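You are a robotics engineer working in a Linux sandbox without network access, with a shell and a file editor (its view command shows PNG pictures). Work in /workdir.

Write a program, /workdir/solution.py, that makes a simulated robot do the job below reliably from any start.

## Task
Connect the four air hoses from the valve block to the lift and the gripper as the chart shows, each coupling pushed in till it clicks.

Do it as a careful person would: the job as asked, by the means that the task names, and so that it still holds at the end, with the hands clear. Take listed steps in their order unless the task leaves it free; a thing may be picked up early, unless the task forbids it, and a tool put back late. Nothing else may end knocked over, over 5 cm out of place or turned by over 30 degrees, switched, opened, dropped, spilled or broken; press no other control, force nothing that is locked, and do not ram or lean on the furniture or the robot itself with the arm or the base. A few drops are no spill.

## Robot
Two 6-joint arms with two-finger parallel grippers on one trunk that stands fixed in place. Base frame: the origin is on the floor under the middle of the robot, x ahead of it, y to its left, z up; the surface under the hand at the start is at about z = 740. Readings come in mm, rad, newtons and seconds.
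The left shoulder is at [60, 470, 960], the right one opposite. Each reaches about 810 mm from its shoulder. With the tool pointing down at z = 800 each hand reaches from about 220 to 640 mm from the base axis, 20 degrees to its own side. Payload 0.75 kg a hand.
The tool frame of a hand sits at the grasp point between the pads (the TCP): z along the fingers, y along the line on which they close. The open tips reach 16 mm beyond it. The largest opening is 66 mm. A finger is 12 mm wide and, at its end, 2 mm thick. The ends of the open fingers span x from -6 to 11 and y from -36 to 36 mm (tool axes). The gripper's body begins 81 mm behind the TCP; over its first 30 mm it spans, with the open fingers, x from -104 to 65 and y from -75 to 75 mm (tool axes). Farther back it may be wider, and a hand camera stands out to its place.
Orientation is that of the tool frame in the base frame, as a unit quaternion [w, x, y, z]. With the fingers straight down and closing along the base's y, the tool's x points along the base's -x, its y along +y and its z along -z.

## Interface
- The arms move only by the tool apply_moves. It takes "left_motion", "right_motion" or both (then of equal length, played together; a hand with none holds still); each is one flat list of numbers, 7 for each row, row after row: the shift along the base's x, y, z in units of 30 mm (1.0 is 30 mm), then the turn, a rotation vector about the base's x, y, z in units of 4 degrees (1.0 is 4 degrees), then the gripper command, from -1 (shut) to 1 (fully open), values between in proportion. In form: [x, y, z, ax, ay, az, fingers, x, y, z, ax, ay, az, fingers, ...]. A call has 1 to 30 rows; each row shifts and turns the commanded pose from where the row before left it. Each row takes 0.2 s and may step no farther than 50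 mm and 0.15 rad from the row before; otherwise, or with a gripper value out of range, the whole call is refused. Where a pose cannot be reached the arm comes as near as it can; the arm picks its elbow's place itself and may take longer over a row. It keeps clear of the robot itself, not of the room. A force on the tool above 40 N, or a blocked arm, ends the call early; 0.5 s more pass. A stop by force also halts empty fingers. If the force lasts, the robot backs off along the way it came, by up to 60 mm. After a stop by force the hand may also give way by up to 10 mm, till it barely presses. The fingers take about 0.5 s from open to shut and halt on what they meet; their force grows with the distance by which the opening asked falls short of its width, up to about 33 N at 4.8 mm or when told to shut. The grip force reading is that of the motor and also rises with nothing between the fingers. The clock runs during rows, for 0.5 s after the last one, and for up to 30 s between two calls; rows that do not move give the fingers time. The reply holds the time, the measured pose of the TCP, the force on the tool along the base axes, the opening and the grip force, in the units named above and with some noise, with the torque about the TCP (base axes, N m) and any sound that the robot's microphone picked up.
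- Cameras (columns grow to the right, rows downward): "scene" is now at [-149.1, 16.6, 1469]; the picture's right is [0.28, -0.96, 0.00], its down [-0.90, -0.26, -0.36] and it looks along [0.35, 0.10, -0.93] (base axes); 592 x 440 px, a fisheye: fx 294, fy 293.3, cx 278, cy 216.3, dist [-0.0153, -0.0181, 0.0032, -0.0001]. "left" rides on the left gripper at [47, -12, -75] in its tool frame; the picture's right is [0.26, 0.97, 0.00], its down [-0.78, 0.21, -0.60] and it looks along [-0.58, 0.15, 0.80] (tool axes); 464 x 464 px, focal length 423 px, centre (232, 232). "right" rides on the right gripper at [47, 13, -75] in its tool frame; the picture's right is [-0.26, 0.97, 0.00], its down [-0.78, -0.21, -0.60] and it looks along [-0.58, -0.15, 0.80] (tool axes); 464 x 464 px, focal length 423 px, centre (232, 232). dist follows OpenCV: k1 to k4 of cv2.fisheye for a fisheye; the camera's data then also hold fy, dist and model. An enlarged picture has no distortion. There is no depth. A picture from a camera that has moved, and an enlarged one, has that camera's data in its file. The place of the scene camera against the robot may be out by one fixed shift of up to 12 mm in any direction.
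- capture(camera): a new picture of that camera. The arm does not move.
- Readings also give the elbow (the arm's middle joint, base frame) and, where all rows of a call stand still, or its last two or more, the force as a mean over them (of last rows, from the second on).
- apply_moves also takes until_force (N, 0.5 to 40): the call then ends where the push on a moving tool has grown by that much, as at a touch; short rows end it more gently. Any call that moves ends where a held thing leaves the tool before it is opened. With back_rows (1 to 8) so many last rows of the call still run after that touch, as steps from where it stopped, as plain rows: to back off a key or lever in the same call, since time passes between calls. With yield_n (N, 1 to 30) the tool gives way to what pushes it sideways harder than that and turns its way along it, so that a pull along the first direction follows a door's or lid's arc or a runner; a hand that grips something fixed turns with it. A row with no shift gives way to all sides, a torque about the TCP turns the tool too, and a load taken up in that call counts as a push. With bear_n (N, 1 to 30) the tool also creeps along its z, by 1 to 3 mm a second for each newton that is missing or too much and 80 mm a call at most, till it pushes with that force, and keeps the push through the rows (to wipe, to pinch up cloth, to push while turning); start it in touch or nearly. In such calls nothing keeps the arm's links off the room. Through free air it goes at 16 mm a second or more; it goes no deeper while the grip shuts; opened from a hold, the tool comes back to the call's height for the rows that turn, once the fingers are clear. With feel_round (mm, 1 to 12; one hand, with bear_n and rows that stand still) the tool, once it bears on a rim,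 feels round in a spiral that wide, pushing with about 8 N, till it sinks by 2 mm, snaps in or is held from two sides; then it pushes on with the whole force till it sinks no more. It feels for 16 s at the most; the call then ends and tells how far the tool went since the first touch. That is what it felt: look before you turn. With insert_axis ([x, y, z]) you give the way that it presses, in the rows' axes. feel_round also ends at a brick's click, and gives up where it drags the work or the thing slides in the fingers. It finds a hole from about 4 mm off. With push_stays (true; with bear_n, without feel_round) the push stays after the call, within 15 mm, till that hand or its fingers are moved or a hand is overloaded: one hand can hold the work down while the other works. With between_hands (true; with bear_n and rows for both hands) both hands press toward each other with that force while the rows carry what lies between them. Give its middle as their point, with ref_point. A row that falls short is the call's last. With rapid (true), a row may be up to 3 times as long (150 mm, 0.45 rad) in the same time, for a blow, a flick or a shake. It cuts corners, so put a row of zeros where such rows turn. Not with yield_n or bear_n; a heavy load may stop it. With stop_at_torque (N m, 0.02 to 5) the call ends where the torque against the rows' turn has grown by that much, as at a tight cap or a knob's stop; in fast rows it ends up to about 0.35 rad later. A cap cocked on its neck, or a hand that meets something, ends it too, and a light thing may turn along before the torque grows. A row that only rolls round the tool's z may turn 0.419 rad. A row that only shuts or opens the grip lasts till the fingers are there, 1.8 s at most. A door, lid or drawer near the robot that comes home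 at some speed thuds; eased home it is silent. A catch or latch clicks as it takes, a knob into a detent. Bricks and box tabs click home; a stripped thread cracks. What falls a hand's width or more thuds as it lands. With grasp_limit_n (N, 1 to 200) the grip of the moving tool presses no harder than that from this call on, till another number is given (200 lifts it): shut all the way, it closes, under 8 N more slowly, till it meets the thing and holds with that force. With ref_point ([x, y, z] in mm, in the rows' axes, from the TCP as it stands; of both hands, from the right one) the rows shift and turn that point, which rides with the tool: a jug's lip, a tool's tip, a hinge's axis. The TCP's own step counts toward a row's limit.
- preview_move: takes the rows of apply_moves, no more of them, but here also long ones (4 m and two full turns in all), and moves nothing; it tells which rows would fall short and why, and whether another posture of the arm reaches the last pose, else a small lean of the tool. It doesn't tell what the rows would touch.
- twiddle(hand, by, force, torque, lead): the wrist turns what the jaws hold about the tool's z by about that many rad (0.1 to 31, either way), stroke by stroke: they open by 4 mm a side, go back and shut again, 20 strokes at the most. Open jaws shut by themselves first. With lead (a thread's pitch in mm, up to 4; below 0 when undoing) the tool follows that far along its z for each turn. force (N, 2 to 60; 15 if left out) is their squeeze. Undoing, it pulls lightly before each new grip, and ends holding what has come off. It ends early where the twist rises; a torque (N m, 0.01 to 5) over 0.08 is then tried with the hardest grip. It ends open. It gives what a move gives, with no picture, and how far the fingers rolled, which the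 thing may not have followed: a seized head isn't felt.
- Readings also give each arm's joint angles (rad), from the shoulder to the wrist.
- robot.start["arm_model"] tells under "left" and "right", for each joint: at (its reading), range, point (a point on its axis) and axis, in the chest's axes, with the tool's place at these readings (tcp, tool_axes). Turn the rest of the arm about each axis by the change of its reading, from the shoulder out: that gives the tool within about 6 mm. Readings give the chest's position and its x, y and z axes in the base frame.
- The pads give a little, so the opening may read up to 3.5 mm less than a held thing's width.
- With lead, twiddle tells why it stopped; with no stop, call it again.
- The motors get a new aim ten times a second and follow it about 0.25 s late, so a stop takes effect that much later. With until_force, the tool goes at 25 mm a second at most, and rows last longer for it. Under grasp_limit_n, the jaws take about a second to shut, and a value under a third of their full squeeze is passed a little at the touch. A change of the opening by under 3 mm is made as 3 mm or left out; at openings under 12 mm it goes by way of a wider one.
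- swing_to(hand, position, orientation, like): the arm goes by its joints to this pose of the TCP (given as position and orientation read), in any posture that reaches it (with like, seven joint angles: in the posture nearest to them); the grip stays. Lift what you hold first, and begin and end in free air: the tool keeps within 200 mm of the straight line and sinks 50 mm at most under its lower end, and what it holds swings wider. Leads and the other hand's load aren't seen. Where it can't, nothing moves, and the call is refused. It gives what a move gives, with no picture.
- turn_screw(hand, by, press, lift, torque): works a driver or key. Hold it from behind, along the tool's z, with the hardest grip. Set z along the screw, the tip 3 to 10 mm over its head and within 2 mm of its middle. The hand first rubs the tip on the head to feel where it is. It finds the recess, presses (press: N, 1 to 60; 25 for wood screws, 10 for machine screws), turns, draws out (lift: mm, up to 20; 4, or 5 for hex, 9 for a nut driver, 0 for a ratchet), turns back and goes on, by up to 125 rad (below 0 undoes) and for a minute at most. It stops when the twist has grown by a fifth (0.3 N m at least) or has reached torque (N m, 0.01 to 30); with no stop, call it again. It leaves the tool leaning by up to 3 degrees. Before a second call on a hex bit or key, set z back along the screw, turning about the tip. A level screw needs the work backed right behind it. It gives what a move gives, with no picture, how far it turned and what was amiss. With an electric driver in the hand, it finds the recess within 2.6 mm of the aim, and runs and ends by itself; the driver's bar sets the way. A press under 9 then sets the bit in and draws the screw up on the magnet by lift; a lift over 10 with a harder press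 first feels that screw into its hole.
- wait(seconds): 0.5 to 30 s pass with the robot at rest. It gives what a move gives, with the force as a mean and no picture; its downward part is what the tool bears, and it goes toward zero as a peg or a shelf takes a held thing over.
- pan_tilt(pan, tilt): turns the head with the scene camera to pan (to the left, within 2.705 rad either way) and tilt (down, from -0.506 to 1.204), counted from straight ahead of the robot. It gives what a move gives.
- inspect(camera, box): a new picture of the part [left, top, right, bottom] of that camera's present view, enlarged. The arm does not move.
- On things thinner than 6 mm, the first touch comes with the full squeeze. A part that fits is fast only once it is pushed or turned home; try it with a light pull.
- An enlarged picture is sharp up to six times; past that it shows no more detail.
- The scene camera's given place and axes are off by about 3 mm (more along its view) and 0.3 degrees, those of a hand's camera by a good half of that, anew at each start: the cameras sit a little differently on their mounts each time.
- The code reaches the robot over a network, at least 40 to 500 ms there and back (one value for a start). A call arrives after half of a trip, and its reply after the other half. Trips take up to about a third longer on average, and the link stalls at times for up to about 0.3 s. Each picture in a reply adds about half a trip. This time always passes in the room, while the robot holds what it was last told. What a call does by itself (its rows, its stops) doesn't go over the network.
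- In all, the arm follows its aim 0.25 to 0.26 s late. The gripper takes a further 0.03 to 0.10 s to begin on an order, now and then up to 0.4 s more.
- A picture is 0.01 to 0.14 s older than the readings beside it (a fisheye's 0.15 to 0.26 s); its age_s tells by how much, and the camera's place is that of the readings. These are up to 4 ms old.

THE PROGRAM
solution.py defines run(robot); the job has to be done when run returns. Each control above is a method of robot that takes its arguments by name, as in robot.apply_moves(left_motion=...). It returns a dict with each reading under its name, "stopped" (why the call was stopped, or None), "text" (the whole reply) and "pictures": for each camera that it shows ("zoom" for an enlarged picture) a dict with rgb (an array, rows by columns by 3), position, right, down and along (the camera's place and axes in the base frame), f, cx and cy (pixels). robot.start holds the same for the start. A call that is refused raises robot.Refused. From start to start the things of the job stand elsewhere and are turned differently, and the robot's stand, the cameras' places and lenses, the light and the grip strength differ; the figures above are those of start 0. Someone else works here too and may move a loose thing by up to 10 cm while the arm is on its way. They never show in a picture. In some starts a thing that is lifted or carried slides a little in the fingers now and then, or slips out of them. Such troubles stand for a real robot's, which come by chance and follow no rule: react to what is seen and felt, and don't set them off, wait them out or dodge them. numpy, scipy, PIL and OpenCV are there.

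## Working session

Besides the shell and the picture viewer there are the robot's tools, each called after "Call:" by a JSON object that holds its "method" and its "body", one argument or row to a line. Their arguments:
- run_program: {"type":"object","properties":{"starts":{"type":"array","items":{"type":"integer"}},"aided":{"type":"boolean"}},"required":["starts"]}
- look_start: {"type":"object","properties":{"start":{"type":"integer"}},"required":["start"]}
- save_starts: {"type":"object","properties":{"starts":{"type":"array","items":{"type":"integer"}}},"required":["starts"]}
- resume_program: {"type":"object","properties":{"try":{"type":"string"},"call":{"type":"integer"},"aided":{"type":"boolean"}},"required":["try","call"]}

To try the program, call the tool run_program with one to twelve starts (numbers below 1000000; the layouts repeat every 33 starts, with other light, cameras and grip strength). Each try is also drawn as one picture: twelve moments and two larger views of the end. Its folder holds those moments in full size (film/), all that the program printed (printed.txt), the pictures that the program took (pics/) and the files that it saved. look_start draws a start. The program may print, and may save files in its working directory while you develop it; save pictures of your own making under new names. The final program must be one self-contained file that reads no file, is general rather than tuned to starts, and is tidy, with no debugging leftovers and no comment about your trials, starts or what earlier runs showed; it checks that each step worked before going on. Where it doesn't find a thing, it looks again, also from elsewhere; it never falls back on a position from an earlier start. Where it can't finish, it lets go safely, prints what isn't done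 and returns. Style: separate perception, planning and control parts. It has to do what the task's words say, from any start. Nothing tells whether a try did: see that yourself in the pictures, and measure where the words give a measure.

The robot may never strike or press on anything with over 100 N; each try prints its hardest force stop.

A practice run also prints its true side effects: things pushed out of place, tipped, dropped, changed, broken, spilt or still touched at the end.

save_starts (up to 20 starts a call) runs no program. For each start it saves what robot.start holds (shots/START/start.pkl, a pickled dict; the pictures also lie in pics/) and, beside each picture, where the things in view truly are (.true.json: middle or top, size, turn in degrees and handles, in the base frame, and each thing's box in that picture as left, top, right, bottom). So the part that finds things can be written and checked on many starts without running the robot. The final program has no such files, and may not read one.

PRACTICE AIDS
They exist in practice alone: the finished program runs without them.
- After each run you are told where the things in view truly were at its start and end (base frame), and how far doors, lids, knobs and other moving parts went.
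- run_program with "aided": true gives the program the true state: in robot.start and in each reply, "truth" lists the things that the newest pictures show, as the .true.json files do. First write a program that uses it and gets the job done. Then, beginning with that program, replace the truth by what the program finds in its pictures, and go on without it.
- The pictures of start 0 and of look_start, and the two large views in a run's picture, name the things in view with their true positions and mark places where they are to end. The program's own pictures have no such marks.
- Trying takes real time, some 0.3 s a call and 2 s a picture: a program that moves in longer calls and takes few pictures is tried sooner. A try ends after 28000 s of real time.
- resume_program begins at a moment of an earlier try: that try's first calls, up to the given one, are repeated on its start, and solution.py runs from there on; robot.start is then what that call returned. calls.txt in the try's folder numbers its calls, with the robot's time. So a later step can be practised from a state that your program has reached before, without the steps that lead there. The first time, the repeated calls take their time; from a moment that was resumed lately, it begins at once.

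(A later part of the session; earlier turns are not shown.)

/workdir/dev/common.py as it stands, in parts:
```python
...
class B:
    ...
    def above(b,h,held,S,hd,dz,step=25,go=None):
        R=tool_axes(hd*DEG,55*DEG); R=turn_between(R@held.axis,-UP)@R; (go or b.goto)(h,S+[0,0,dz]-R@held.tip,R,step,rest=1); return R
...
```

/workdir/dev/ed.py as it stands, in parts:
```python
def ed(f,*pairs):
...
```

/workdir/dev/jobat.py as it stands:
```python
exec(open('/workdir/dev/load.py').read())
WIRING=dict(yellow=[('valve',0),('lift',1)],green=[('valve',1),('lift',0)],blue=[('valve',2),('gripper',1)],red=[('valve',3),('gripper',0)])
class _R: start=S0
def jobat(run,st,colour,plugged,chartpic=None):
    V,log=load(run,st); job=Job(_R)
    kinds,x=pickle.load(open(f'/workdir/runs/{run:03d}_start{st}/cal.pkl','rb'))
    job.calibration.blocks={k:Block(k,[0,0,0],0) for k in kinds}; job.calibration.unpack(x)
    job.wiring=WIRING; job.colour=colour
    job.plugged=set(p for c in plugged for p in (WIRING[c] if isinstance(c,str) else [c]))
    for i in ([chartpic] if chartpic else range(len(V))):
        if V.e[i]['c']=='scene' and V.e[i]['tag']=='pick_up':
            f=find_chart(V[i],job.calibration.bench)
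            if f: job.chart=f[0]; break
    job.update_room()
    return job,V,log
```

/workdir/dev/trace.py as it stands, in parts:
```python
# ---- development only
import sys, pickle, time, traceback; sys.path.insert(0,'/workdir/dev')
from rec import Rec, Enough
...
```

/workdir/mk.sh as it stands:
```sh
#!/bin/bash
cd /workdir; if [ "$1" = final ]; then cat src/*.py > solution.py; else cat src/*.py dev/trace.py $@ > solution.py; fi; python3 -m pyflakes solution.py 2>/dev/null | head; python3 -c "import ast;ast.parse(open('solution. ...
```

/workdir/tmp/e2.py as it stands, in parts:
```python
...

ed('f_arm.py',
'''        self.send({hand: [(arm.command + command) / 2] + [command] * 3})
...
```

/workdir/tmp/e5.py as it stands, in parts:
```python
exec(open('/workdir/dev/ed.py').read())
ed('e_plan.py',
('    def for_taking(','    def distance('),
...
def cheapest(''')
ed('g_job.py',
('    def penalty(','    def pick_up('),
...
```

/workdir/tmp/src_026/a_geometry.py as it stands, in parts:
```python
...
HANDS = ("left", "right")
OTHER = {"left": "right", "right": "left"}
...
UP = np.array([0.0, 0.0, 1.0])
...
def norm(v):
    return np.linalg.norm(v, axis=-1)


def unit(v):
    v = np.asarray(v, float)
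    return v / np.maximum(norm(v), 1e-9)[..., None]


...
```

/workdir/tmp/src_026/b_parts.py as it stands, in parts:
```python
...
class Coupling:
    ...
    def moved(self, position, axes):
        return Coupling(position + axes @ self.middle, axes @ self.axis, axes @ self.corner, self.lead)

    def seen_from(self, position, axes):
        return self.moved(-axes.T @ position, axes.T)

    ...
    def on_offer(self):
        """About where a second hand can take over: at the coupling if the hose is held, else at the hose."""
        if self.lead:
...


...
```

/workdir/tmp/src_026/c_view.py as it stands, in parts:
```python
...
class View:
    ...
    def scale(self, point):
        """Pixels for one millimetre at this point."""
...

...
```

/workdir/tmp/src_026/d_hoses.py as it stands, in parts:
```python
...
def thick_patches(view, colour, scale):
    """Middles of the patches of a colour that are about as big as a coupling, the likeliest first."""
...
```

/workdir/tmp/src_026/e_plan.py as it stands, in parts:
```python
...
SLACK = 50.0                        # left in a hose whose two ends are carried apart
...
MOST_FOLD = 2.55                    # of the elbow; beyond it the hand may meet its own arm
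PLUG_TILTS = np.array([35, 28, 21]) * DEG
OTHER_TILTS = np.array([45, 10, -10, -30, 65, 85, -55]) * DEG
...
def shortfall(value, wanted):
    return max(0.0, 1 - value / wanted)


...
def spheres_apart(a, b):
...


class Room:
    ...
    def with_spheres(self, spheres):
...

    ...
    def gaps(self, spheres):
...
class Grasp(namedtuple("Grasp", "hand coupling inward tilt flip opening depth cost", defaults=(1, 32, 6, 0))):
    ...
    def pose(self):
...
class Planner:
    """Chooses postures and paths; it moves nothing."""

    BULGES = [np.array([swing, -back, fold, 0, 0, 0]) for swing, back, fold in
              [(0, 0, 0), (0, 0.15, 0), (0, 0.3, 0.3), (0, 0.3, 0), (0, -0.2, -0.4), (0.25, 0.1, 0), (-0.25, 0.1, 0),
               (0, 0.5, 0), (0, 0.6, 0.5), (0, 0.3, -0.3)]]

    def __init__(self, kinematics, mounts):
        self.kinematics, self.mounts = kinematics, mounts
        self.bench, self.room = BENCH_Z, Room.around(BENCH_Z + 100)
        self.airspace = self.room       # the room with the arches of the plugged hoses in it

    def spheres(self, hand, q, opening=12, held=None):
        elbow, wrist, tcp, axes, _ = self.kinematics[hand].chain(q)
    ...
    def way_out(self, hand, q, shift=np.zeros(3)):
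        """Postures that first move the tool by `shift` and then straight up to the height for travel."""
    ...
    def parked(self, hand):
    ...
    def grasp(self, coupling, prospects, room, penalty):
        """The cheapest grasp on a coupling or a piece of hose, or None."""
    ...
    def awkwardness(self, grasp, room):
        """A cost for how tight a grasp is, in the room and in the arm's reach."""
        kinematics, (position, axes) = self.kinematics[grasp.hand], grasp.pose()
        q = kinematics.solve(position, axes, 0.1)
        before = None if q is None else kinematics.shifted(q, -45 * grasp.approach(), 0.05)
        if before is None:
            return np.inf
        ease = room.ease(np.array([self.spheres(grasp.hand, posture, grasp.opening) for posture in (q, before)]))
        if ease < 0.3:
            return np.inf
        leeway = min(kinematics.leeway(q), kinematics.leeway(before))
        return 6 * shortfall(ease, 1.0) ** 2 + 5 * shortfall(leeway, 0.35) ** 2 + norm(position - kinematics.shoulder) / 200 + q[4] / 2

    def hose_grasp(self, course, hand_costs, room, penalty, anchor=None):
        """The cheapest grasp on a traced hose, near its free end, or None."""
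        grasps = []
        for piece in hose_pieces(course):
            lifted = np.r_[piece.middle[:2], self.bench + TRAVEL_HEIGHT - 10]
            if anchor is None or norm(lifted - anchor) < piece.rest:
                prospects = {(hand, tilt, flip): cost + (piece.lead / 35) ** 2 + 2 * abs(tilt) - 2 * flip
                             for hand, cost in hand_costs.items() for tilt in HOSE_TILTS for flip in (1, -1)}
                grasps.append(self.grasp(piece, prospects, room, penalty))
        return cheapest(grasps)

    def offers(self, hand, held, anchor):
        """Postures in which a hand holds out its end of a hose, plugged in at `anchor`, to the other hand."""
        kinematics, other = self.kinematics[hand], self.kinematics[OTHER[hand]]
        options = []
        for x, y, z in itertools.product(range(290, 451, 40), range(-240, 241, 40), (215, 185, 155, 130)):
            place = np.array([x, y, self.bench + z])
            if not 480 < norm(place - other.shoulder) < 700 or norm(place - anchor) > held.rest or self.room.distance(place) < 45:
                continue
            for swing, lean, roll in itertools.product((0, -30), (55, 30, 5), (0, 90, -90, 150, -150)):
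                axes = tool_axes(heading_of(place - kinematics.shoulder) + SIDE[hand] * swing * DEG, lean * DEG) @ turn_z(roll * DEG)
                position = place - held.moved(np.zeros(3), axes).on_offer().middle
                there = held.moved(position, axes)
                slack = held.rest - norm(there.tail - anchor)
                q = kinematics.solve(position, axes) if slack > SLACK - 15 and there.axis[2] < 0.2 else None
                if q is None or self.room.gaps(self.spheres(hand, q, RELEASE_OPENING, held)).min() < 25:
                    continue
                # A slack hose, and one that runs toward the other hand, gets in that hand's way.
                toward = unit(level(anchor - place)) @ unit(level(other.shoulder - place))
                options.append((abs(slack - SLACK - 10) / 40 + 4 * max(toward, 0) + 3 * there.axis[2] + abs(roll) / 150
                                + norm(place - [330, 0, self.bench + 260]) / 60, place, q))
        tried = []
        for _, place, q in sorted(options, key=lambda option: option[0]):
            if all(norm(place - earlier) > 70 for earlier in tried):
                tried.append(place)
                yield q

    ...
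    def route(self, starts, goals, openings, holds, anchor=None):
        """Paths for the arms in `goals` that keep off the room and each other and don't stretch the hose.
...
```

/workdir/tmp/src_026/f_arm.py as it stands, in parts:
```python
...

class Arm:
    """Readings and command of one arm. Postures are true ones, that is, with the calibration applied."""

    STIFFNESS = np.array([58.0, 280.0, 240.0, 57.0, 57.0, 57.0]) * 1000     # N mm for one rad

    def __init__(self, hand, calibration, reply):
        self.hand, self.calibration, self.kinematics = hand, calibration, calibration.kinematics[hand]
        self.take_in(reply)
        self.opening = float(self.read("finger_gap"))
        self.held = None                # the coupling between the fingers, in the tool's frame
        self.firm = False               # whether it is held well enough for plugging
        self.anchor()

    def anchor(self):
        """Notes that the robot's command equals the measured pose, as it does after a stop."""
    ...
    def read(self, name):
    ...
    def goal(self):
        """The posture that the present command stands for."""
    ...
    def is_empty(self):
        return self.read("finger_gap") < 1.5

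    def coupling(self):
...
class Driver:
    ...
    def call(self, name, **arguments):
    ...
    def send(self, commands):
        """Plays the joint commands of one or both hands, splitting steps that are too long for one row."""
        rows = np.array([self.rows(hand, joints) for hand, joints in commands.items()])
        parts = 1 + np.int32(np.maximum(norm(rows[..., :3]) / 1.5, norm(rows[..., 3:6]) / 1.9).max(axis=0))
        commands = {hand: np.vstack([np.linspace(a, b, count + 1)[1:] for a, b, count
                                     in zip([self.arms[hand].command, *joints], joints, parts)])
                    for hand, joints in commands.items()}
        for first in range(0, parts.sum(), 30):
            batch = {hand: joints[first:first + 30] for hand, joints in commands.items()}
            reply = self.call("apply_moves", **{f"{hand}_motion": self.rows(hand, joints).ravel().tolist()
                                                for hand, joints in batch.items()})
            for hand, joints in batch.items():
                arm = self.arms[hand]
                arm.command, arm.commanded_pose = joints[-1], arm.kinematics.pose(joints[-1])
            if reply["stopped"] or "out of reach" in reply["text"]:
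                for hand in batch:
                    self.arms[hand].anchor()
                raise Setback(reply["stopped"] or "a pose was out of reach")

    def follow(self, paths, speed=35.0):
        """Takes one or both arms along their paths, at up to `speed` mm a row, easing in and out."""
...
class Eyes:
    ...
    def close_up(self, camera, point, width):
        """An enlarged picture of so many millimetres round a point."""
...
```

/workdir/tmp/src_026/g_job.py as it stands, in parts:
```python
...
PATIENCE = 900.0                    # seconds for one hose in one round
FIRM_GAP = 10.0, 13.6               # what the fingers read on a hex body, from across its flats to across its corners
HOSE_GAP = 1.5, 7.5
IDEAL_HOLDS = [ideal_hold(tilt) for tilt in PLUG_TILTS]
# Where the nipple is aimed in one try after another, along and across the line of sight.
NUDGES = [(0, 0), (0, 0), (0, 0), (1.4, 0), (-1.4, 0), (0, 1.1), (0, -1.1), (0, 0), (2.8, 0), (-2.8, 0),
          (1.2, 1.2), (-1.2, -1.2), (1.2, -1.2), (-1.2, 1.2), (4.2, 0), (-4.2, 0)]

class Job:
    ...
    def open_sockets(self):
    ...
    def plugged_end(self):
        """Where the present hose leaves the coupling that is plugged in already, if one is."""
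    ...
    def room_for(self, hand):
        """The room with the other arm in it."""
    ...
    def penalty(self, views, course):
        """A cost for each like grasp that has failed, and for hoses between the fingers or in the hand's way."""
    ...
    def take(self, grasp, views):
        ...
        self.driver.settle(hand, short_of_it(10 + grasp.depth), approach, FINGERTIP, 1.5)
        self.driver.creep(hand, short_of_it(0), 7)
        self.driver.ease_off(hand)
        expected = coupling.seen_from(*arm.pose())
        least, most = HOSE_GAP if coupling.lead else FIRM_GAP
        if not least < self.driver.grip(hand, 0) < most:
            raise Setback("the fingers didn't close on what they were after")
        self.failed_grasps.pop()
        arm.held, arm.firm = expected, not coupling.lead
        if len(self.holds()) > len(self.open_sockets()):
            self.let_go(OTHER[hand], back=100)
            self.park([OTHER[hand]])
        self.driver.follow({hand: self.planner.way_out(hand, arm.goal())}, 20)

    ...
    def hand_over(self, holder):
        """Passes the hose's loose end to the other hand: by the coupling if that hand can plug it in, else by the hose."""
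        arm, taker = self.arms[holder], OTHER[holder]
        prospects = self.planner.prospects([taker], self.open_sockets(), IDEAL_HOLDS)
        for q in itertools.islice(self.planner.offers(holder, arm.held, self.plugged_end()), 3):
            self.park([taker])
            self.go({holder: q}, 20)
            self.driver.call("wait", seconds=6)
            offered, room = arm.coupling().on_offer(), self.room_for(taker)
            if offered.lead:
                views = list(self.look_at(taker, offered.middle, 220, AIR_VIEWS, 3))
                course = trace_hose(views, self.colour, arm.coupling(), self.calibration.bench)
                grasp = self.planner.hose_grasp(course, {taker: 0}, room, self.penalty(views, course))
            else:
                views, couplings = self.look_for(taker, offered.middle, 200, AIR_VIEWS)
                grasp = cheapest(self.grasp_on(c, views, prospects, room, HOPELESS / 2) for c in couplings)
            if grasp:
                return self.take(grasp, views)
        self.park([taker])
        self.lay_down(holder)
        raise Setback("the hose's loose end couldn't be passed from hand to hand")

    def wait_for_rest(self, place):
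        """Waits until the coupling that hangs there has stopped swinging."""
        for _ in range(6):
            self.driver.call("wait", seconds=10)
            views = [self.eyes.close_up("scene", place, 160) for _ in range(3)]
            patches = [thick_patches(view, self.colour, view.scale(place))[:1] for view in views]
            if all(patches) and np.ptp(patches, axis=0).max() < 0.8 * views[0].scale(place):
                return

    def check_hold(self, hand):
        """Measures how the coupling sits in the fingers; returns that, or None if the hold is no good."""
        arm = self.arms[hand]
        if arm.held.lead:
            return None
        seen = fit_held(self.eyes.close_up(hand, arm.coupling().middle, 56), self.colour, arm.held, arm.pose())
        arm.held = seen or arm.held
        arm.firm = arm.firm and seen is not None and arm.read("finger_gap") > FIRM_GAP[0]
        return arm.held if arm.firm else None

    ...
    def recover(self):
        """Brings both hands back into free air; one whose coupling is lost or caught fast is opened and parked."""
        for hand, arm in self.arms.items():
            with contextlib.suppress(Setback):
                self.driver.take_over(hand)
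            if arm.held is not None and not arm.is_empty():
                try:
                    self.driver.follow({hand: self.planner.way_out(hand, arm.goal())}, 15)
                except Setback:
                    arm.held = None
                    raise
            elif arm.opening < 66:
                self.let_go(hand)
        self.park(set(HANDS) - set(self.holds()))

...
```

```bash
cd /workdir; cat > tmp/e1.py <<'E'
exec(open('/workdir/dev/ed.py').read())
ed('e_plan.py','''               (0, 0.5, 0), (0, 0.6, 0.5), (0, 0.3, -0.3)]]''','''               (0, 0.5, 0), (0, 0.6, 0.5), (0, 0.3, -0.3), (0.5, 0.3, 0.4), (0.8, 0.2, 0.5)]]''',
'''        return 6 * shortfall(ease, 1.0) ** 2 + 5 * shortfall(leeway, 0.35) ** 2 + norm(position - kinematics.shoulder) / 200 + q[4] / 2
''','''        strain = norm(position - kinematics.shoulder) / 200 + q[4] / 2 + 15 * max(q[0] - MOST_ACROSS, 0)
        return 6 * shortfall(ease, 1.0) ** 2 + 5 * shortfall(leeway, 0.35) ** 2 + strain
''',
'''PLUG_TILTS =''','''MOST_ACROSS = 1.3                   # of the first joint; beyond it the arm reaches round behind the other hand
PLUG_TILTS =''',
'''                prospects = {(hand, tilt, flip): cost + (piece.lead / 35) ** 2 + 2 * abs(tilt) - 2 * flip
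''','''                # A steep piece is hard to place from above.
                extra = (piece.lead / 35) ** 2 + 8 * piece.axis[2] ** 2
                prospects = {(hand, tilt, flip): cost + extra + 2 * abs(tilt) - 2 * flip
''')
ed('f_arm.py','''self.read("finger_gap") < 1.5''','''self.read("finger_gap") < HOSE_GAP[0]''',
'''class Arm:
''','''FIRM_GAP = 10.0, 13.6               # what the fingers read on a hex body, from across its flats to across its corners
HOSE_GAP = 0.8, 6.0


class Arm:
''')
ed('g_job.py','''FIRM_GAP = 10.0, 13.6               # what the fingers read on a hex body, from across its flats to across its corners
HOSE_GAP = 1.5, 7.5
''','')
E
python3 tmp/e1.py; cat >> tmp/t2.py <<'E'
        try:
            r=P.route(q,{mover:P.parked(mover)},{mover:26,OTHER[mover]:12},{})[mover]
            S=np.array([P.spheres(mover,p,26) for p in r]); print('  ROUTE',spheres_apart(S,O).min().round(),P.room.gaps(S).min().round(), r[:,0].max())
        except Setback as s: print('  FAIL')
E
python3 tmp/t2.py | grep "ROUTE\|FAIL"; for s in 105 109 110 119; do echo == $s; grep -n "SETBACK" runs/026_start$s/trace.txt | cut -c1-140; done
```

```text
  ROUTE 41.0 100.0 1.6641281902303726
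  ROUTE 49.0 100.0 1.6775448568970392
  ROUTE 34.0 25.0 1.7709619970717134
  ROUTE 48.0 15.0 1.692247692062419
  ROUTE 27.0 24.0 1.644609633529349
  ROUTE 51.0 19.0 1.553845968160208
  ROUTE 38.0 51.0 1.6414528164325648
== 105
53: 119  233.0 p49 SETBACK let go for practice
66: 139  273.8 p55 SETBACK the fingers didn't close on what they were after
79: 160  325.7 p61 SETBACK the fingers didn't close on what they were after
108: 216  480.0 p76 SETBACK the fingers didn't close on what they were after
112: 221  486.8 p76 SETBACK no clear way for the arms
164: 287  634.9 p92 SETBACK let go for practice
273: 435  960.0 p134 SETBACK stopped in row 8 (left hand): the force on the tool passed its limit at 40 N (the readings are from after the s
277: 440  966.5 p134 SETBACK stopped in row 3 (left hand): the force on the tool passed its limit at 40 N (the readings are from after the s
285: 448  984.9 p135 SETBACK unfit for practice
398: 630 1449.8 p180 SETBACK let go for practice
455: 703 1593.9 p206 SETBACK stopped in row 17 (left hand): the force on the tool passed its limit at 40 N (the readings are from after the 
== 109
49: 100  231.7 p35 SETBACK let go for practice
67: 136  331.5 p46 SETBACK the coupling isn't where it was
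149: 246  590.7 p74 SETBACK let go for practice
222: 349  830.7 p97 SETBACK let go for practice
341: 514 1203.1 p143 SETBACK let go for practice
354: 539 1266.8 p151 SETBACK the fingers didn't close on what they were after
370: 568 1342.6 p161 SETBACK stopped in row 16 (right hand): the arm was blocked; the commanded pose is now the measured one
376: 573 1352.1 p161 SETBACK stopped in row 12 (right hand): the arm was blocked; the commanded pose is now the measured one
432: 643 1512.7 p183 SETBACK the coupling isn't where it was
450: 674 1583.3 p194 SETBACK the coupling has shifted in the fingers
== 110
47:  94  221.6 p35 SETBACK unfit for practice
185: 280  666.6 p83 SETBACK let go for practice
293: 420  977.0 p120 SETBACK let go for practice
306: 443 1035.2 p128 SETBACK the fingers didn't close on what they were after
322: 467 1102.1 p135 SETBACK stopped in row 10 (right hand): the arm was blocked; the commanded pose is now the measured one
327: 471 1109.9 p135 SETBACK stopped in row 8 (right hand): the arm was blocked; the commanded pose is now the measured one
332: 475 1117.6 p135 SETBACK stopped in row 8 (right hand): the arm was blocked; the commanded pose is now the measured one
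337: 479 1125.2 p135 SETBACK stopped in row 8 (right hand): the arm was blocked; the commanded pose is now the measured one
342: 483 1132.7 p135 SETBACK stopped in row 9 (right hand): the arm was blocked; the commanded pose is now the measured one
347: 487 1140.3 p135 SETBACK stopped in row 10 (right hand): the arm was blocked; the commanded pose is now the measured one
== 119
50:  94  197.4 p36 SETBACK unfit for practice
70: 143  348.3 p45 SETBACK the fingers didn't close on what they were after
72: 143  348.3 p45 SETBACK swing_to was refused: it found no way there; nothing moved
73: 144  349.9 p45 SETBACK swing_to was refused: it found no way there; nothing moved
84: 162  405.2 p47 SETBACK the fingers didn't close on what they were after
192: 305  730.3 p78 SETBACK let go for practice
215: 352  830.5 p96 SETBACK stopped in row 14 (right hand): the force on the tool passed its limit at 40 N (the readings are from after the 
221: 358  845.7 p96 SETBACK stopped in row 14 (right hand): the arm was blocked; the commanded pose is now the measured one
227: 365  861.0 p96 SETBACK stopped in row 6 (right hand): the arm was blocked; the commanded pose is now the measured one
```

```bash
cd /workdir; cat dev/regrasp.py; for r in 023 024 025 026; do for d in runs/${r}_start*; do s=${d##*start}; if [ $s -lt 100 ]; then grep -h SETBACK $d/trace.txt | cut -c18-90 | sed "s/^/$r $s /"; fi; done; done | awk '{$3="";print}' | uniq -c | tail -50
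```

```text
exec(open('/workdir/dev/jobat.py').read())
from multiprocessing import Pool
import time
def one(d):
    run,st=map(int,re.findall(r'\d+',d.split('/')[-1])); out=[]; done=[]; col=None
    for l in open(d+'/trace.txt'):
        if m:=re.search(r'connect +(\w+)',l):
            if col: done.append(col)
            col=m[1]; job,V,log=jobat(run,st,col,done); k=0
        if 'SETBACK' in l: k=9
        if m:=re.search(r'look_for +(\w+) \[(.*?)\] (\d+).*-> \(\((V.*?)\) \(C',l):
            k+=1
            if k>2: continue
            vs=[V[int(x[1:])] for x in m[4].split()]; pl=job.planner
            cs=find_couplings(vs,col,np.array(m[2].split(),float)); t=time.process_time()
            if m[3]=='240':
                P=pl.prospects(HANDS,job.open_sockets(),IDEAL_HOLDS); gs=[job.grasp_on(c,vs,P,pl.room,220) for c in cs]
            else:
                P=pl.prospects([m[1]],job.open_sockets(),IDEAL_HOLDS); gs=[job.grasp_on(c,vs,P,pl.room.with_hose_over(c.middle),50) for c in cs]
            g=cheapest(gs); out.append(f" {col[0]}"+(f"{g.cost:.0f}"+'L'*bool(g.coupling.lead) if g else 'None'))
        if (m:=re.search(r' take +G.* c([\d.]+)',l)) and k<=2: out.append(f"/{float(m[1]):.0f}")
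    return f"{run}/{st}:"+''.join(out)
with Pool(2) as p: print('\n'.join(p.map(one,sorted(glob.glob('/workdir/runs/025_start*')))))
      4 023 0  no coupling lies within reach
      1 023 18  stopped in row 6 (left hand): the held thing left the tool; the co
      1 023 8  stopped in row 8 (right hand): the force on the tool passed its l
      1 024 12  stopped in row 10 (left hand): the held thing left the tool; the c
      5 024 12  the hose's free end doesn't hang where it can be taken
      6 024 19  the fingers didn't close on the coupling's body
      6 024 21  a pose was out of reach
      1 024 23  stopped in row 11 (right hand): the held thing left the tool; the
      6 024 27  the coupling isn't where it was
      1 024 32  stopped in row 11 (left hand): the force on the tool passed its li
      1 024 32  stopped in row 8 (left hand): the force on the tool passed its lim
      2 024 32  the coupling has shifted in the fingers
      1 024 32  stopped in row 11 (left hand): the force on the tool passed its li
      1 024 32  stopped in row 7 (left hand): the force on the tool passed its lim
      1 024 4  stopped in row 1 (left hand): the force on the tool passed its li
      1 025 12  stopped in row 14 (left hand): the arm was blocked; the commanded
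      3 025 12  no coupling lies within reach
      1 025 32  a pose was out of reach
      2 025 32  stopped in row 7 (left hand): the force on the tool passed its lim
      1 025 32  stopped in row 8 (left hand): the force on the tool passed its lim
      1 025 32  stopped in row 9 (left hand): the held thing left the tool; the co
      1 025 32  the coupling has shifted in the fingers
      1 025 32  no free place to lay the hose down
      1 026 32  the fingers didn't close on what they were after
```

```bash
cd /workdir; cat > tmp/e2.py <<'E'
exec(open('/workdir/dev/ed.py').read())
ed('e_plan.py','''                options.append((abs(slack - SLACK - 10) / 40 + 4 * max(toward, 0) + 3 * there.axis[2] + abs(roll) / 150
''','''                # A free coupling is best taken as it hangs; a hose where it runs straight, since it keeps a bend for long.
                bend = there.axis @ (UP if held.lead else unit(anchor - place))
                options.append((abs(slack - SLACK - 10) / 40 + 4 * max(toward, 0) + 3 * bend + abs(roll) / 150
''','''if slack > SLACK - 15 and there.axis[2] < 0.2 else None''','''if slack > SLACK - 15 and there.axis[2] < 0.5 else None''')
ed('f_arm.py','''        self.anchor()

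''','''        self.stops = 0                  # how often the arm has been stopped since it took hold
        self.anchor()

''','''                    self.arms[hand].anchor()
''','''                    self.arms[hand].anchor()
                    self.arms[hand].stops += 1
''')
ed('g_job.py','''arm.held, arm.firm = expected, not coupling.lead''','''arm.held, arm.firm, arm.stops = expected, not coupling.lead, 0''',
('''            if arm.held is not None and not arm.is_empty():''','''            elif arm.opening < 66:'''),
'''            if arm.held is not None and not arm.is_empty() and arm.stops < 2:
                self.driver.follow({hand: self.planner.way_out(hand, arm.goal())}, 15)
''',
'''            self.driver.call("wait", seconds=6)
            offered, room = arm.coupling().on_offer(), self.room_for(taker)
''','''            offered, room = arm.coupling().on_offer(), self.room_for(taker)
            self.wait_for_rest(offered.middle)
''',
('''        """Waits until the coupling that hangs''','''    def check_hold'''),
'''        """Waits until the coupling that hangs there has stopped swinging and sagging."""
        patches = []
        for seconds in (6, *[2.5, 2.8, 3.2] * 6):
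            self.driver.call("wait", seconds=seconds)
            view = self.eyes.close_up("scene", place, 180)
            patches = patches[-2:] + [thick_patches(view, self.colour, view.scale(place))[:1]]
            if len(patches) == 3 and all(patches) and np.ptp(patches, axis=0).max() < 1.2 * view.scale(place):
                return

''')
E
python3 tmp/e2.py; cat > dev/offertest.py <<'E'
exec(open('/workdir/dev/jobat.py').read())
from multiprocessing import Pool
def one(a):
    st,col=a; out=[]
    for k in (0,1):
      for holder in HANDS:
        job,V,log=jobat(26,st,col,[WIRING[col][k]]); P=job.planner; anchor=job.plugged_end(); taker=OTHER[holder]; held=IDEAL_HOLDS[0]
        s=f"{st} {col[0]}{k} {holder[0]} "
        for q in itertools.islice(P.offers(holder,held,anchor),2):
            c=held.moved(*P.kinematics[holder].pose(q)); d=unit(anchor-c.tail)
            pts=[c.tail]; h=-c.axis
            for i in range(72):
                h=unit(h+0.25*(unit(anchor-40*UP-pts[-1])-h)); pts.append(pts[-1]+5*h)
            course=np.array(pts); room=P.room.with_spheres(P.spheres(holder,q))
            g=P.hose_grasp(course,{taker:0},room,job.penalty([],course))
            s+=f"| bend{c.axis@d:.1f} z{c.axis[2]:.1f} "+(f"L{g.coupling.lead:.0f} c{g.cost:.0f} f{g.flip}" if g else 'None')
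            if g:
                h2=g.coupling.seen_from(*g.pose()); q2=next(P.offers(taker,h2,anchor),None)
                if q2 is None: s+=' nooffer'; break
                o=h2.moved(*P.kinematics[taker].pose(q2)).on_offer(); pr=P.prospects([holder],job.open_sockets(),IDEAL_HOLDS)
                g2=P.grasp(o,pr,P.room.with_spheres(P.spheres(taker,q2)),lambda g:0); s+=f" back z{o.axis[2]:.1f} {g2 and round(g2.cost)}"
                break
        out.append(s)
    return '\n'.join(out)
with Pool(4) as p: print('\n'.join(p.map(one,[(113,'red'),(113,'green'),(104,'blue'),(104,'yellow'),(32,'red'),(106,'green')])))
E
nproc; time python3 dev/offertest.py
```

```text
2
113 r0 l | bend-0.5 z-0.6 L35 c3 f1 back z-1.0 4
113 r0 r | bend-0.9 z0.3 L35 c5 f1 back z-0.9 3
113 r1 l | bend-0.5 z-0.6 L35 c5 f1 back z-1.0 103
113 r1 r | bend-1.0 z0.3 L50 c7 f1 back z-1.0 3
113 g0 l | bend-0.5 z-0.3 L35 c4 f1 back z-1.0 3
113 g0 r | bend-0.9 z0.3 L35 c4 f1 back z-1.0 3
113 g1 l | bend-0.9 z0.3 L35 c8 f1 back z-0.9 3
113 g1 r | bend-0.8 z0.3 L35 c7 f1 back z-1.0 3
104 b0 l | bend-0.4 z-0.6 L35 c4 f1 back z-1.0 6
104 b0 r | bend-0.9 z0.3 L35 c4 f1 back z-1.0 3
104 b1 l | bend-0.5 z-0.6 L35 c4 f1 back z-1.0 5
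104 b1 r | bend-0.9 z0.3 L35 c6 f1 back z-0.9 3
104 y0 l | bend-0.7 z-0.3 L35 c4 f1 back z-1.0 3
104 y0 r | bend-0.7 z-0.3 L35 c4 f1 back z-1.0 3
104 y1 l | bend-0.9 z0.3 L35 c8 f1 back z-0.9 3
104 y1 r | bend-0.9 z0.3 L35 c6 f1 back z-1.0 3
32 r0 l | bend-0.5 z-0.6 L35 c3 f1 back z-1.0 104
32 r0 r | bend-0.9 z0.3 L35 c6 f1 back z-0.9 3
32 r1 l | bend-0.6 z-0.6 L35 c3 f1 back z-1.0 103
32 r1 r | bend-1.0 z0.3 L35 c5 f1 back z-0.9 3
106 g0 l | bend-0.5 z-0.3 L35 c5 f1 back z-1.0 3
106 g0 r | bend-0.9 z0.3 L35 c5 f1 back z-1.0 3
106 g1 l | bend-0.9 z0.3 L35 c5 f1 back z-0.9 3
106 g1 r | bend-0.9 z0.3 L35 c6 f1 back z-1.0 3
real	1m0.405s
user	1m49.552s
sys	0m0.653s
```

```bash
cd /workdir; sed -i "s/^import sys, pickle, time, traceback; sys.path.insert(0,'\/workdir\/dev')/import sys, pickle, time, traceback/; /^from rec import/d" dev/trace.py; sed -i 's/cat src\/\*.py dev\/trace.py/cat src\/*.py dev\/rec.py dev\/trace.py/' mk.sh; ./mk.sh; cp -r src tmp/src_027
```

```text
(no output)
```

Call:
{"method": "run_program", "body": {
  "starts": [203,204,205,208,212,218,220,222,224,227,228,229],
  "aided": false
}}

```text
start 203: the program ran to its end; ended at 953 s after 483 calls; force stops 0; side effects: none; picture: runs/027_start203/film.png
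truly, at the start (base frame, mm): yellow hose middle [463.0, 312.0, 743.0]; yellow coupling middle [365.0, 366.0, 746.0], turned -105.0 degrees; green hose middle [446.0, -306.0, 743.0]; green coupling middle [335.0, -319.0, 746.0], turned -70.0 degrees; green coupling middle [353.0, -367.0, 746.0], turned -70.0 degrees; blue hose middle [490.0, 184.0, 743.0]; blue coupling middle [381.0, 208.0, 746.0], turned -89.0 degrees; blue coupling middle [382.0, 156.0, 746.0], turned -89.0 degrees; red hose middle [405.0, -538.0, 743.0]; red coupling middle [315.0, -473.0, 746.0], turned -112.0 degrees; red coupling middle [295.0, -521.0, 746.0], turned -112.0 degrees
truly, at the end (base frame, mm): yellow hose middle [379.0, -46.0, 871.0]; yellow coupling middle [484.0, -15.0, 808.0], turned 164.0 degrees; green hose middle [450.0, 23.0, 837.0]; green coupling middle [339.0, 62.0, 808.0], turned 159.0 degrees; green coupling middle [484.0, -65.0, 808.0], turned -106.0 degrees; blue hose middle [446.0, -192.0, 822.0]; blue coupling middle [484.0, -115.0, 808.0], turned -130.0 degrees; blue coupling middle [339.0, -214.0, 807.0], turned 23.0 degrees; red hose middle [416.0, -106.0, 850.0]; red coupling middle [484.0, -165.0, 808.0], turned -5.0 degrees; red coupling middle [339.0, -158.0, 808.0], turned 154.0 degrees
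All four hoses are connected.

start 204: the program ran to its end; ended at 1228 s after 544 calls; force stops 0; side effects: none; picture: runs/027_start204/film.png
truly, at the start (base frame, mm): yellow hose middle [515.0, 454.0, 743.0]; yellow coupling middle [403.0, 459.0, 746.0], turned -79.0 degrees; yellow coupling middle [413.0, 408.0, 746.0], turned -79.0 degrees; green hose middle [472.0, -312.0, 743.0]; green coupling middle [386.0, -241.0, 746.0], turned -117.0 degrees; green coupling middle [363.0, -287.0, 746.0], turned -117.0 degrees; blue hose middle [490.0, 262.0, 743.0]; blue coupling middle [422.0, 269.0, 746.0], turned -100.0 degrees; blue coupling middle [413.0, 218.0, 746.0], turned -100.0 degrees; red hose middle [429.0, -424.0, 743.0]; red coupling middle [349.0, -346.0, 746.0], turned -121.0 degrees; hose chart middle [641.0, 123.0, 873.0], turned -81.0 degrees
truly, at the end (base frame, mm): yellow hose middle [427.0, 59.0, 817.0]; yellow coupling middle [484.0, 85.0, 808.0], turned -156.0 degrees; yellow coupling middle [339.0, 106.0, 808.0], turned 29.0 degrees; green hose middle [413.0, 90.0, 814.0]; green coupling middle [339.0, 162.0, 808.0], turned 97.0 degrees; green coupling middle [484.0, 35.0, 808.0], turned -66.0 degrees; blue hose middle [390.0, -12.0, 820.0]; blue coupling middle [484.0, -15.0, 808.0], turned -145.0 degrees; red hose middle [438.0, -30.0, 824.0]; red coupling middle [484.0, -66.0, 808.0], turned -27.0 degrees
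blue hose: a pose is out of reach
All four hoses are connected.

start 205: the program ran to its end; ended at 784 s after 378 calls; force stops 0; side effects: none; picture: runs/027_start205/film.png
truly, at the start (base frame, mm): yellow hose middle [471.0, 380.0, 743.0]; yellow coupling middle [368.0, 336.0, 746.0], turned -54.0 degrees; yellow coupling middle [399.0, 294.0, 746.0], turned -54.0 degrees; green hose middle [338.0, -306.0, 743.0]; green coupling middle [233.0, -345.0, 746.0], turned -57.0 degrees; green coupling middle [262.0, -388.0, 746.0], turned -57.0 degrees; blue hose middle [341.0, 189.0, 743.0]; blue coupling middle [230.0, 199.0, 746.0], turned -82.0 degrees; blue coupling middle [237.0, 147.0, 746.0], turned -82.0 degrees; red hose middle [437.0, -495.0, 743.0]; red coupling middle [347.0, -427.0, 746.0], turned -114.0 degrees; red coupling middle [327.0, -475.0, 746.0], turned -114.0 degrees; hose chart middle [624.0, 46.0, 873.0], turned -80.0 degrees
truly, at the end (base frame, mm): yellow hose middle [376.0, 12.0, 894.0]; yellow coupling middle [434.0, -15.0, 808.0], turned -34.0 degrees; green hose middle [396.0, 21.0, 822.0]; green coupling middle [289.0, 62.0, 808.0], turned 149.0 degrees; green coupling middle [434.0, -65.0, 808.0], turned -55.0 degrees; blue hose middle [362.0, -174.0, 835.0]; blue coupling middle [434.0, -115.0, 808.0], turned -129.0 degrees; blue coupling middle [289.0, -214.0, 808.0], turned 45.0 degrees; red hose middle [365.0, -190.0, 884.0]; red coupling middle [434.0, -165.0, 808.0], turned -27.0 degrees; red coupling middle [289.0, -158.0, 807.0], turned 145.0 degrees
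All four hoses are connected.

start 208: the program ran to its end; ended at 822 s after 411 calls; force stops 0; side effects: none; picture: runs/027_start208/film.png
truly, at the start (base frame, mm): yellow hose middle [430.0, 322.0, 743.0]; yellow coupling middle [352.0, 402.0, 746.0], turned -123.0 degrees; yellow coupling middle [324.0, 359.0, 746.0], turned -123.0 degrees; green hose middle [419.0, -309.0, 743.0]; green coupling middle [323.0, -252.0, 746.0], turned -108.0 degrees; green coupling middle [307.0, -301.0, 746.0], turned -108.0 degrees; blue hose middle [563.0, 242.0, 743.0]; blue coupling middle [453.0, 217.0, 746.0], turned -64.0 degrees; blue coupling middle [476.0, 171.0, 746.0], turned -64.0 degrees; red hose middle [525.0, -444.0, 743.0]; red coupling middle [431.0, -383.0, 746.0], turned -109.0 degrees; red coupling middle [414.0, -432.0, 746.0], turned -109.0 degrees
truly, at the end (base frame, mm): yellow hose middle [457.0, 38.0, 832.0]; yellow coupling middle [389.0, 106.0, 808.0], turned -24.0 degrees; yellow coupling middle [534.0, 85.0, 808.0], turned -155.0 degrees; green hose middle [493.0, 118.0, 821.0]; green coupling middle [389.0, 162.0, 808.0], turned 110.0 degrees; green coupling middle [534.0, 35.0, 808.0], turned -63.0 degrees; blue hose middle [502.0, -97.0, 831.0]; blue coupling middle [534.0, -15.0, 808.0], turned -137.0 degrees; blue coupling middle [389.0, -114.0, 808.0], turned -7.0 degrees; red hose middle [482.0, -7.0, 839.0]; red coupling middle [534.0, -65.0, 808.0], turned -50.0 degrees
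All four hoses are connected.

start 212: the program ran to its end; ended at 804 s after 395 calls; force stops 10, the hardest at 64 N; side effects: air yellow hose a is still touched; air yellow hose is still touched; picture: runs/027_start212/film.png
truly, at the start (base frame, mm): yellow hose middle [456.0, 265.0, 743.0]; yellow coupling middle [365.0, 331.0, 746.0], turned -113.0 degrees; yellow coupling middle [345.0, 283.0, 746.0], turned -113.0 degrees; green hose middle [499.0, -309.0, 743.0]; green coupling middle [388.0, -308.0, 746.0], turned -77.0 degrees; green coupling middle [399.0, -358.0, 746.0], turned -77.0 degrees; blue hose middle [453.0, 124.0, 743.0]; blue coupling middle [353.0, 174.0, 746.0], turned -103.0 degrees; blue coupling middle [341.0, 123.0, 746.0], turned -103.0 degrees; red hose middle [448.0, -482.0, 743.0]; red coupling middle [341.0, -513.0, 746.0], turned -87.0 degrees; hose chart middle [714.0, -180.0, 873.0], turned -81.0 degrees
truly, at the end (base frame, mm): yellow hose middle [274.0, -165.0, 1346.0]; yellow coupling middle [310.0, -119.0, 1254.0], turned -30.0 degrees; yellow coupling middle [294.0, -212.0, 1242.0], turned 19.0 degrees; green hose middle [499.0, -309.0, 743.0]; green coupling middle [388.0, -308.0, 746.0], turned -77.0 degrees; green coupling middle [399.0, -358.0, 746.0], turned -77.0 degrees; blue hose middle [438.0, -184.0, 815.0]; blue coupling middle [484.0, -115.0, 808.0], turned -130.0 degrees; blue coupling middle [339.0, -214.0, 808.0], turned 79.0 degrees; red hose middle [416.0, -105.0, 831.0]; red coupling middle [484.0, -165.0, 808.0], turned -64.0 degrees; red coupling middle [339.0, -158.0, 808.0], turned 155.0 degrees
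yellow hose: stopped in row 12 (left hand): the held thing left the tool; the commanded pose is now the measured one
yellow hose: stopped in row 7 (right hand): the force on the tool passed its limit at 64 N (the readings are from after the stop); the commanded pose is now the measured one
yellow hose: stopped in row 3 (right hand): the force on the tool passed its limit at 61 N (the readings are from after the stop); the commanded pose is now the measured one
yellow hose: stopped in row 2 (right hand): the force on the tool passed its limit at 61 N (the readings are from after the stop); the commanded pose is now the measured one
yellow hose: stopped in row 2 (right hand): the force on the tool passed its limit at 61 N (the readings are from after the stop); the commanded pose is now the measured one
yellow hose: stopped in row 3 (right hand): the force on the tool passed its limit at 62 N (the readings are from after the stop); the commanded pose is now the measured one
cut off by the development guard

start 218: the program ran to its end; ended at 1004 s after 445 calls; force stops 0; side effects: none; picture: runs/027_start218/film.png
truly, at the start (base frame, mm): yellow hose middle [358.0, 352.0, 743.0]; yellow coupling middle [249.0, 375.0, 746.0], turned -88.0 degrees; yellow coupling middle [250.0, 323.0, 746.0], turned -88.0 degrees; green hose middle [502.0, -313.0, 743.0]; green coupling middle [407.0, -282.0, 746.0], turned -91.0 degrees; green coupling middle [406.0, -334.0, 746.0], turned -91.0 degrees; blue hose middle [445.0, 249.0, 743.0]; blue coupling middle [334.0, 259.0, 746.0], turned -82.0 degrees; blue coupling middle [341.0, 208.0, 746.0], turned -82.0 degrees; red hose middle [393.0, -420.0, 743.0]; red coupling middle [298.0, -361.0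, 746.0], turned -109.0 degrees; red coupling middle [281.0, -410.0, 746.0], turned -109.0 degrees; hose chart middle [711.0, -154.0, 873.0], turned -110.0 degrees
truly, at the end (base frame, mm): yellow hose middle [391.0, -12.0, 845.0]; yellow coupling middle [339.0, 56.0, 808.0], turned 66.0 degrees; yellow coupling middle [484.0, 35.0, 808.0], turned 168.0 degrees; green hose middle [365.0, 31.0, 846.0]; green coupling middle [484.0, -15.0, 808.0], turned -53.0 degrees; green coupling middle [339.0, 112.0, 808.0], turned 158.0 degrees; blue hose middle [447.0, -138.0, 822.0]; blue coupling middle [484.0, -64.0, 808.0], turned -122.0 degrees; blue coupling middle [339.0, -164.0, 808.0], turned 24.0 degrees; red hose middle [416.0, -56.0, 824.0]; red coupling middle [484.0, -115.0, 808.0], turned -15.0 degrees; red coupling middle [339.0, -108.0, 808.0], turned 130.0 degrees
red hose: stopped in row 11 (right hand): the held thing left the tool; the commanded pose is now the measured one
All four hoses are connected.

start 220: the program ran to its end; ended at 1042 s after 447 calls; force stops 0; side effects: none; picture: runs/027_start220/film.png
truly, at the start (base frame, mm): yellow hose middle [467.0, 392.0, 744.0]; yellow coupling middle [391.0, 478.0, 746.0], turned -127.0 degrees; yellow coupling middle [368.0, 434.0, 746.0], turned -127.0 degrees; green hose middle [460.0, -190.0, 743.0]; green coupling middle [355.0, -152.0, 746.0], turned -97.0 degrees; green coupling middle [349.0, -203.0, 746.0], turned -97.0 degrees; blue hose middle [428.0, 317.0, 744.0]; blue coupling middle [317.0, 314.0, 746.0], turned -78.0 degrees; blue coupling middle [330.0, 264.0, 746.0], turned -75.0 degrees; red hose middle [533.0, -361.0, 743.0]; red coupling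 middle [433.0, -412.0, 746.0], turned -76.0 degrees
truly, at the end (base frame, mm): yellow hose middle [464.0, 98.0, 813.0]; yellow coupling middle [389.0, 156.0, 808.0], turned 25.0 degrees; yellow coupling middle [534.0, 135.0, 808.0], turned -150.0 degrees; green hose middle [491.0, 167.0, 819.0]; green coupling middle [389.0, 212.0, 808.0], turned 107.0 degrees; green coupling middle [534.0, 85.0, 808.0], turned -55.0 degrees; blue hose middle [503.0, -42.0, 826.0]; blue coupling middle [534.0, 35.0, 808.0], turned -86.0 degrees; blue coupling middle [389.0, -64.0, 808.0], turned -28.0 degrees; red hose middle [478.0, 38.0, 825.0]; red coupling middle [534.0, -14.0, 808.0], turned -19.0 degrees
All four hoses are connected.

start 222: the program ran to its end; ended at 792 s after 382 calls; force stops 0; side effects: none; picture: runs/027_start222/film.png
truly, at the start (base frame, mm): yellow hose middle [474.0, 433.0, 743.0]; yellow coupling middle [362.0, 425.0, 746.0], turned -73.0 degrees; yellow coupling middle [377.0, 376.0, 746.0], turned -73.0 degrees; green hose middle [491.0, -298.0, 743.0]; green coupling middle [391.0, -247.0, 746.0], turned -104.0 degrees; green coupling middle [379.0, -298.0, 746.0], turned -104.0 degrees; blue hose middle [511.0, 205.0, 743.0]; blue coupling middle [409.0, 204.0, 746.0], turned -91.0 degrees; blue coupling middle [408.0, 152.0, 746.0], turned -91.0 degrees; red hose middle [519.0, -447.0, 743.0]; red coupling middle [409.0, -426.0, 746.0], turned -87.0 degrees; hose chart middle [673.0, -1.0, 873.0], turned -83.0 degrees
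truly, at the end (base frame, mm): yellow hose middle [424.0, -6.0, 822.0]; yellow coupling middle [484.0, 35.0, 808.0], turned -160.0 degrees; green hose middle [451.0, 71.0, 831.0]; green coupling middle [339.0, 112.0, 808.0], turned 156.0 degrees; green coupling middle [484.0, -15.0, 808.0], turned -84.0 degrees; blue hose middle [447.0, -141.0, 819.0]; blue coupling middle [339.0, -164.0, 808.0], turned 157.0 degrees; blue coupling middle [484.0, -65.0, 808.0], turned -122.0 degrees; red hose middle [431.0, -72.0, 819.0]; red coupling middle [339.0, -108.0, 808.0], turned 151.0 degrees; red coupling middle [484.0, -115.0, 808.0], turned -30.0 degrees
All four hoses are connected.

start 224: the program ran to its end; ended at 1063 s after 509 calls; force stops 0; side effects: none; picture: runs/027_start224/film.png
truly, at the start (base frame, mm): yellow hose middle [457.0, 469.0, 743.0]; yellow coupling middle [346.0, 456.0, 746.0], turned -70.0 degrees; yellow coupling middle [364.0, 407.0, 746.0], turned -70.0 degrees; green hose middle [466.0, -294.0, 743.0]; green coupling middle [371.0, -234.0, 746.0], turned -109.0 degrees; green coupling middle [354.0, -284.0, 746.0], turned -109.0 degrees; blue hose middle [370.0, 274.0, 743.0]; blue coupling middle [258.0, 271.0, 746.0], turned -75.0 degrees; blue coupling middle [272.0, 221.0, 746.0], turned -75.0 degrees; red hose middle [405.0, -470.0, 743.0]; hose chart middle [629.0, 123.0, 873.0], turned -85.0 degrees
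truly, at the end (base frame, mm): yellow hose middle [375.0, 44.0, 822.0]; yellow coupling middle [289.0, 106.0, 808.0], turned 54.0 degrees; yellow coupling middle [434.0, 85.0, 808.0], turned -156.0 degrees; green hose middle [364.0, 96.0, 816.0]; green coupling middle [289.0, 162.0, 808.0], turned 83.0 degrees; green coupling middle [434.0, 35.0, 808.0], turned -58.0 degrees; blue hose middle [398.0, -89.0, 826.0]; blue coupling middle [434.0, -15.0, 808.0], turned -101.0 degrees; blue coupling middle [289.0, -114.0, 808.0], turned 34.0 degrees; red hose middle [381.0, -67.0, 823.0]; red coupling middle [434.0, -65.0, 808.0], turned -24.0 degrees
All four hoses are connected.

start 227: the program ran to its end; ended at 806 s after 384 calls; force stops 0; side effects: none; picture: runs/027_start227/film.png
truly, at the start (base frame, mm): yellow hose middle [359.0, 473.0, 743.0]; yellow coupling middle [253.0, 437.0, 746.0], turned -57.0 degrees; yellow coupling middle [281.0, 393.0, 746.0], turned -57.0 degrees; green hose middle [453.0, -288.0, 743.0]; green coupling middle [350.0, -244.0, 746.0], turned -100.0 degrees; green coupling middle [341.0, -295.0, 746.0], turned -100.0 degrees; blue hose middle [366.0, 351.0, 743.0]; blue coupling middle [259.0, 316.0, 746.0], turned -58.0 degrees; blue coupling middle [287.0, 272.0, 746.0], turned -58.0 degrees; red hose middle [432.0, -439.0, 743.0]; red coupling middle [348.0, -365.0, 746.0], turned -118.0 degrees; hose chart middle [661.0, -39.0, 873.0], turned -91.0 degrees
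truly, at the end (base frame, mm): yellow hose middle [378.0, 57.0, 818.0]; yellow coupling middle [434.0, 85.0, 808.0], turned -147.0 degrees; yellow coupling middle [289.0, 106.0, 808.0], turned 32.0 degrees; green hose middle [394.0, 113.0, 820.0]; green coupling middle [289.0, 162.0, 808.0], turned 134.0 degrees; green coupling middle [434.0, 35.0, 808.0], turned -86.0 degrees; blue hose middle [395.0, -90.0, 820.0]; blue coupling middle [434.0, -15.0, 808.0], turned -134.0 degrees; blue coupling middle [289.0, -114.0, 807.0], turned 33.0 degrees; red hose middle [365.0, -4.0, 828.0]; red coupling middle [434.0, -65.0, 808.0], turned 7.0 degrees; red coupling middle [289.0, -58.0, 808.0], turned 120.0 degrees
All four hoses are connected.

start 228: the program ran to its end; ended at 1482 s after 626 calls; force stops 3, the hardest at 42 N; side effects: none; picture: runs/027_start228/film.png
truly, at the start (base frame, mm): yellow hose middle [486.0, 331.0, 743.0]; yellow coupling middle [398.0, 399.0, 746.0], turned -114.0 degrees; yellow coupling middle [376.0, 352.0, 746.0], turned -114.0 degrees; green hose middle [568.0, -292.0, 743.0]; green coupling middle [490.0, -208.0, 746.0], turned -113.0 degrees; green coupling middle [470.0, -256.0, 746.0], turned -113.0 degrees; blue hose middle [478.0, 229.0, 743.0]; blue coupling middle [377.0, 277.0, 746.0], turned -102.0 degrees; blue coupling middle [366.0, 226.0, 746.0], turned -102.0 degrees; red hose middle [455.0, -399.0, 743.0]; red coupling middle [343.0, -405.0, 746.0], turned -73.0 degrees; red coupling middle [358.0, -455.0, 746.0], turned -73.0 degrees; hose chart middle [740.0, -104.0, 873.0], turned -101.0 degrees
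truly, at the end (base frame, mm): yellow hose middle [448.0, 18.0, 868.0]; yellow coupling middle [389.0, 56.0, 808.0], turned -89.0 degrees; yellow coupling middle [534.0, 35.0, 810.0], turned -160.0 degrees; green hose middle [489.0, 77.0, 823.0]; green coupling middle [389.0, 112.0, 808.0], turned 166.0 degrees; green coupling middle [534.0, -15.0, 808.0], turned 63.0 degrees; blue hose middle [442.0, -67.0, 869.0]; blue coupling middle [389.0, -164.0, 808.0], turned 64.0 degrees; blue coupling middle [534.0, -65.0, 808.0], turned -161.0 degrees; red hose middle [461.0, -125.0, 824.0]; red coupling middle [534.0, -115.0, 808.0], turned -28.0 degrees; red coupling middle [389.0, -108.0, 808.0], turned 149.0 degrees
green hose: stopped in row 15 (right hand): the force on the tool passed its limit at 40 N (the readings are from after the stop); the commanded pose is now the measured one
green hose: stopped in row 6 (right hand): the force on the tool passed its limit at 40 N (the readings are from after the stop); the commanded pose is now the measured one
green hose: stopped in row 5 (right hand): the force on the tool passed its limit at 42 N (the readings are from after the stop); the commanded pose is now the measured one
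yellow hose: a coupling has come loose
yellow hose: stopped in row 9 (right hand): the arm was blocked; the commanded pose is now the measured one
yellow hose: stopped in row 11 (right hand): the arm was blocked; the commanded pose is now the measured one
yellow hose: the fingers didn't close on what they were after
blue hose: a coupling has come loose
All four hoses are connected.

start 229: the program ran to its end; ended at 793 s after 368 calls; force stops 0; side effects: none; picture: runs/027_start229/film.png
truly, at the start (base frame, mm): yellow hose middle [546.0, 468.0, 743.0]; yellow coupling middle [438.0, 496.0, 746.0], turned -91.0 degrees; yellow coupling middle [437.0, 444.0, 746.0], turned -91.0 degrees; green hose middle [372.0, -246.0, 743.0]; green coupling middle [260.0, -244.0, 746.0], turned -78.0 degrees; green coupling middle [271.0, -295.0, 746.0], turned -78.0 degrees; blue hose middle [532.0, 351.0, 743.0]; blue coupling middle [422.0, 331.0, 746.0], turned -66.0 degrees; blue coupling middle [442.0, 284.0, 746.0], turned -66.0 degrees; red hose middle [353.0, -441.0, 743.0]; red coupling middle [272.0, -364.0, 746.0], turned -120.0 degrees; red coupling middle [246.0, -409.0, 746.0], turned -120.0 degrees; hose chart middle [712.0, 7.0, 873.0], turned -77.0 degrees
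truly, at the end (base frame, mm): yellow hose middle [410.0, 42.0, 822.0]; yellow coupling middle [484.0, 85.0, 808.0], turned -150.0 degrees; green hose middle [385.0, 82.0, 881.0]; green coupling middle [484.0, 35.0, 808.0], turned -33.0 degrees; blue hose middle [450.0, -91.0, 829.0]; blue coupling middle [484.0, -15.0, 808.0], turned -92.0 degrees; blue coupling middle [339.0, -114.0, 808.0], turned 23.0 degrees; red hose middle [432.0, -25.0, 820.0]; red coupling middle [339.0, -58.0, 808.0], turned 139.0 degrees; red coupling middle [484.0, -65.0, 808.0], turned -29.0 degrees
All four hoses are connected.
```

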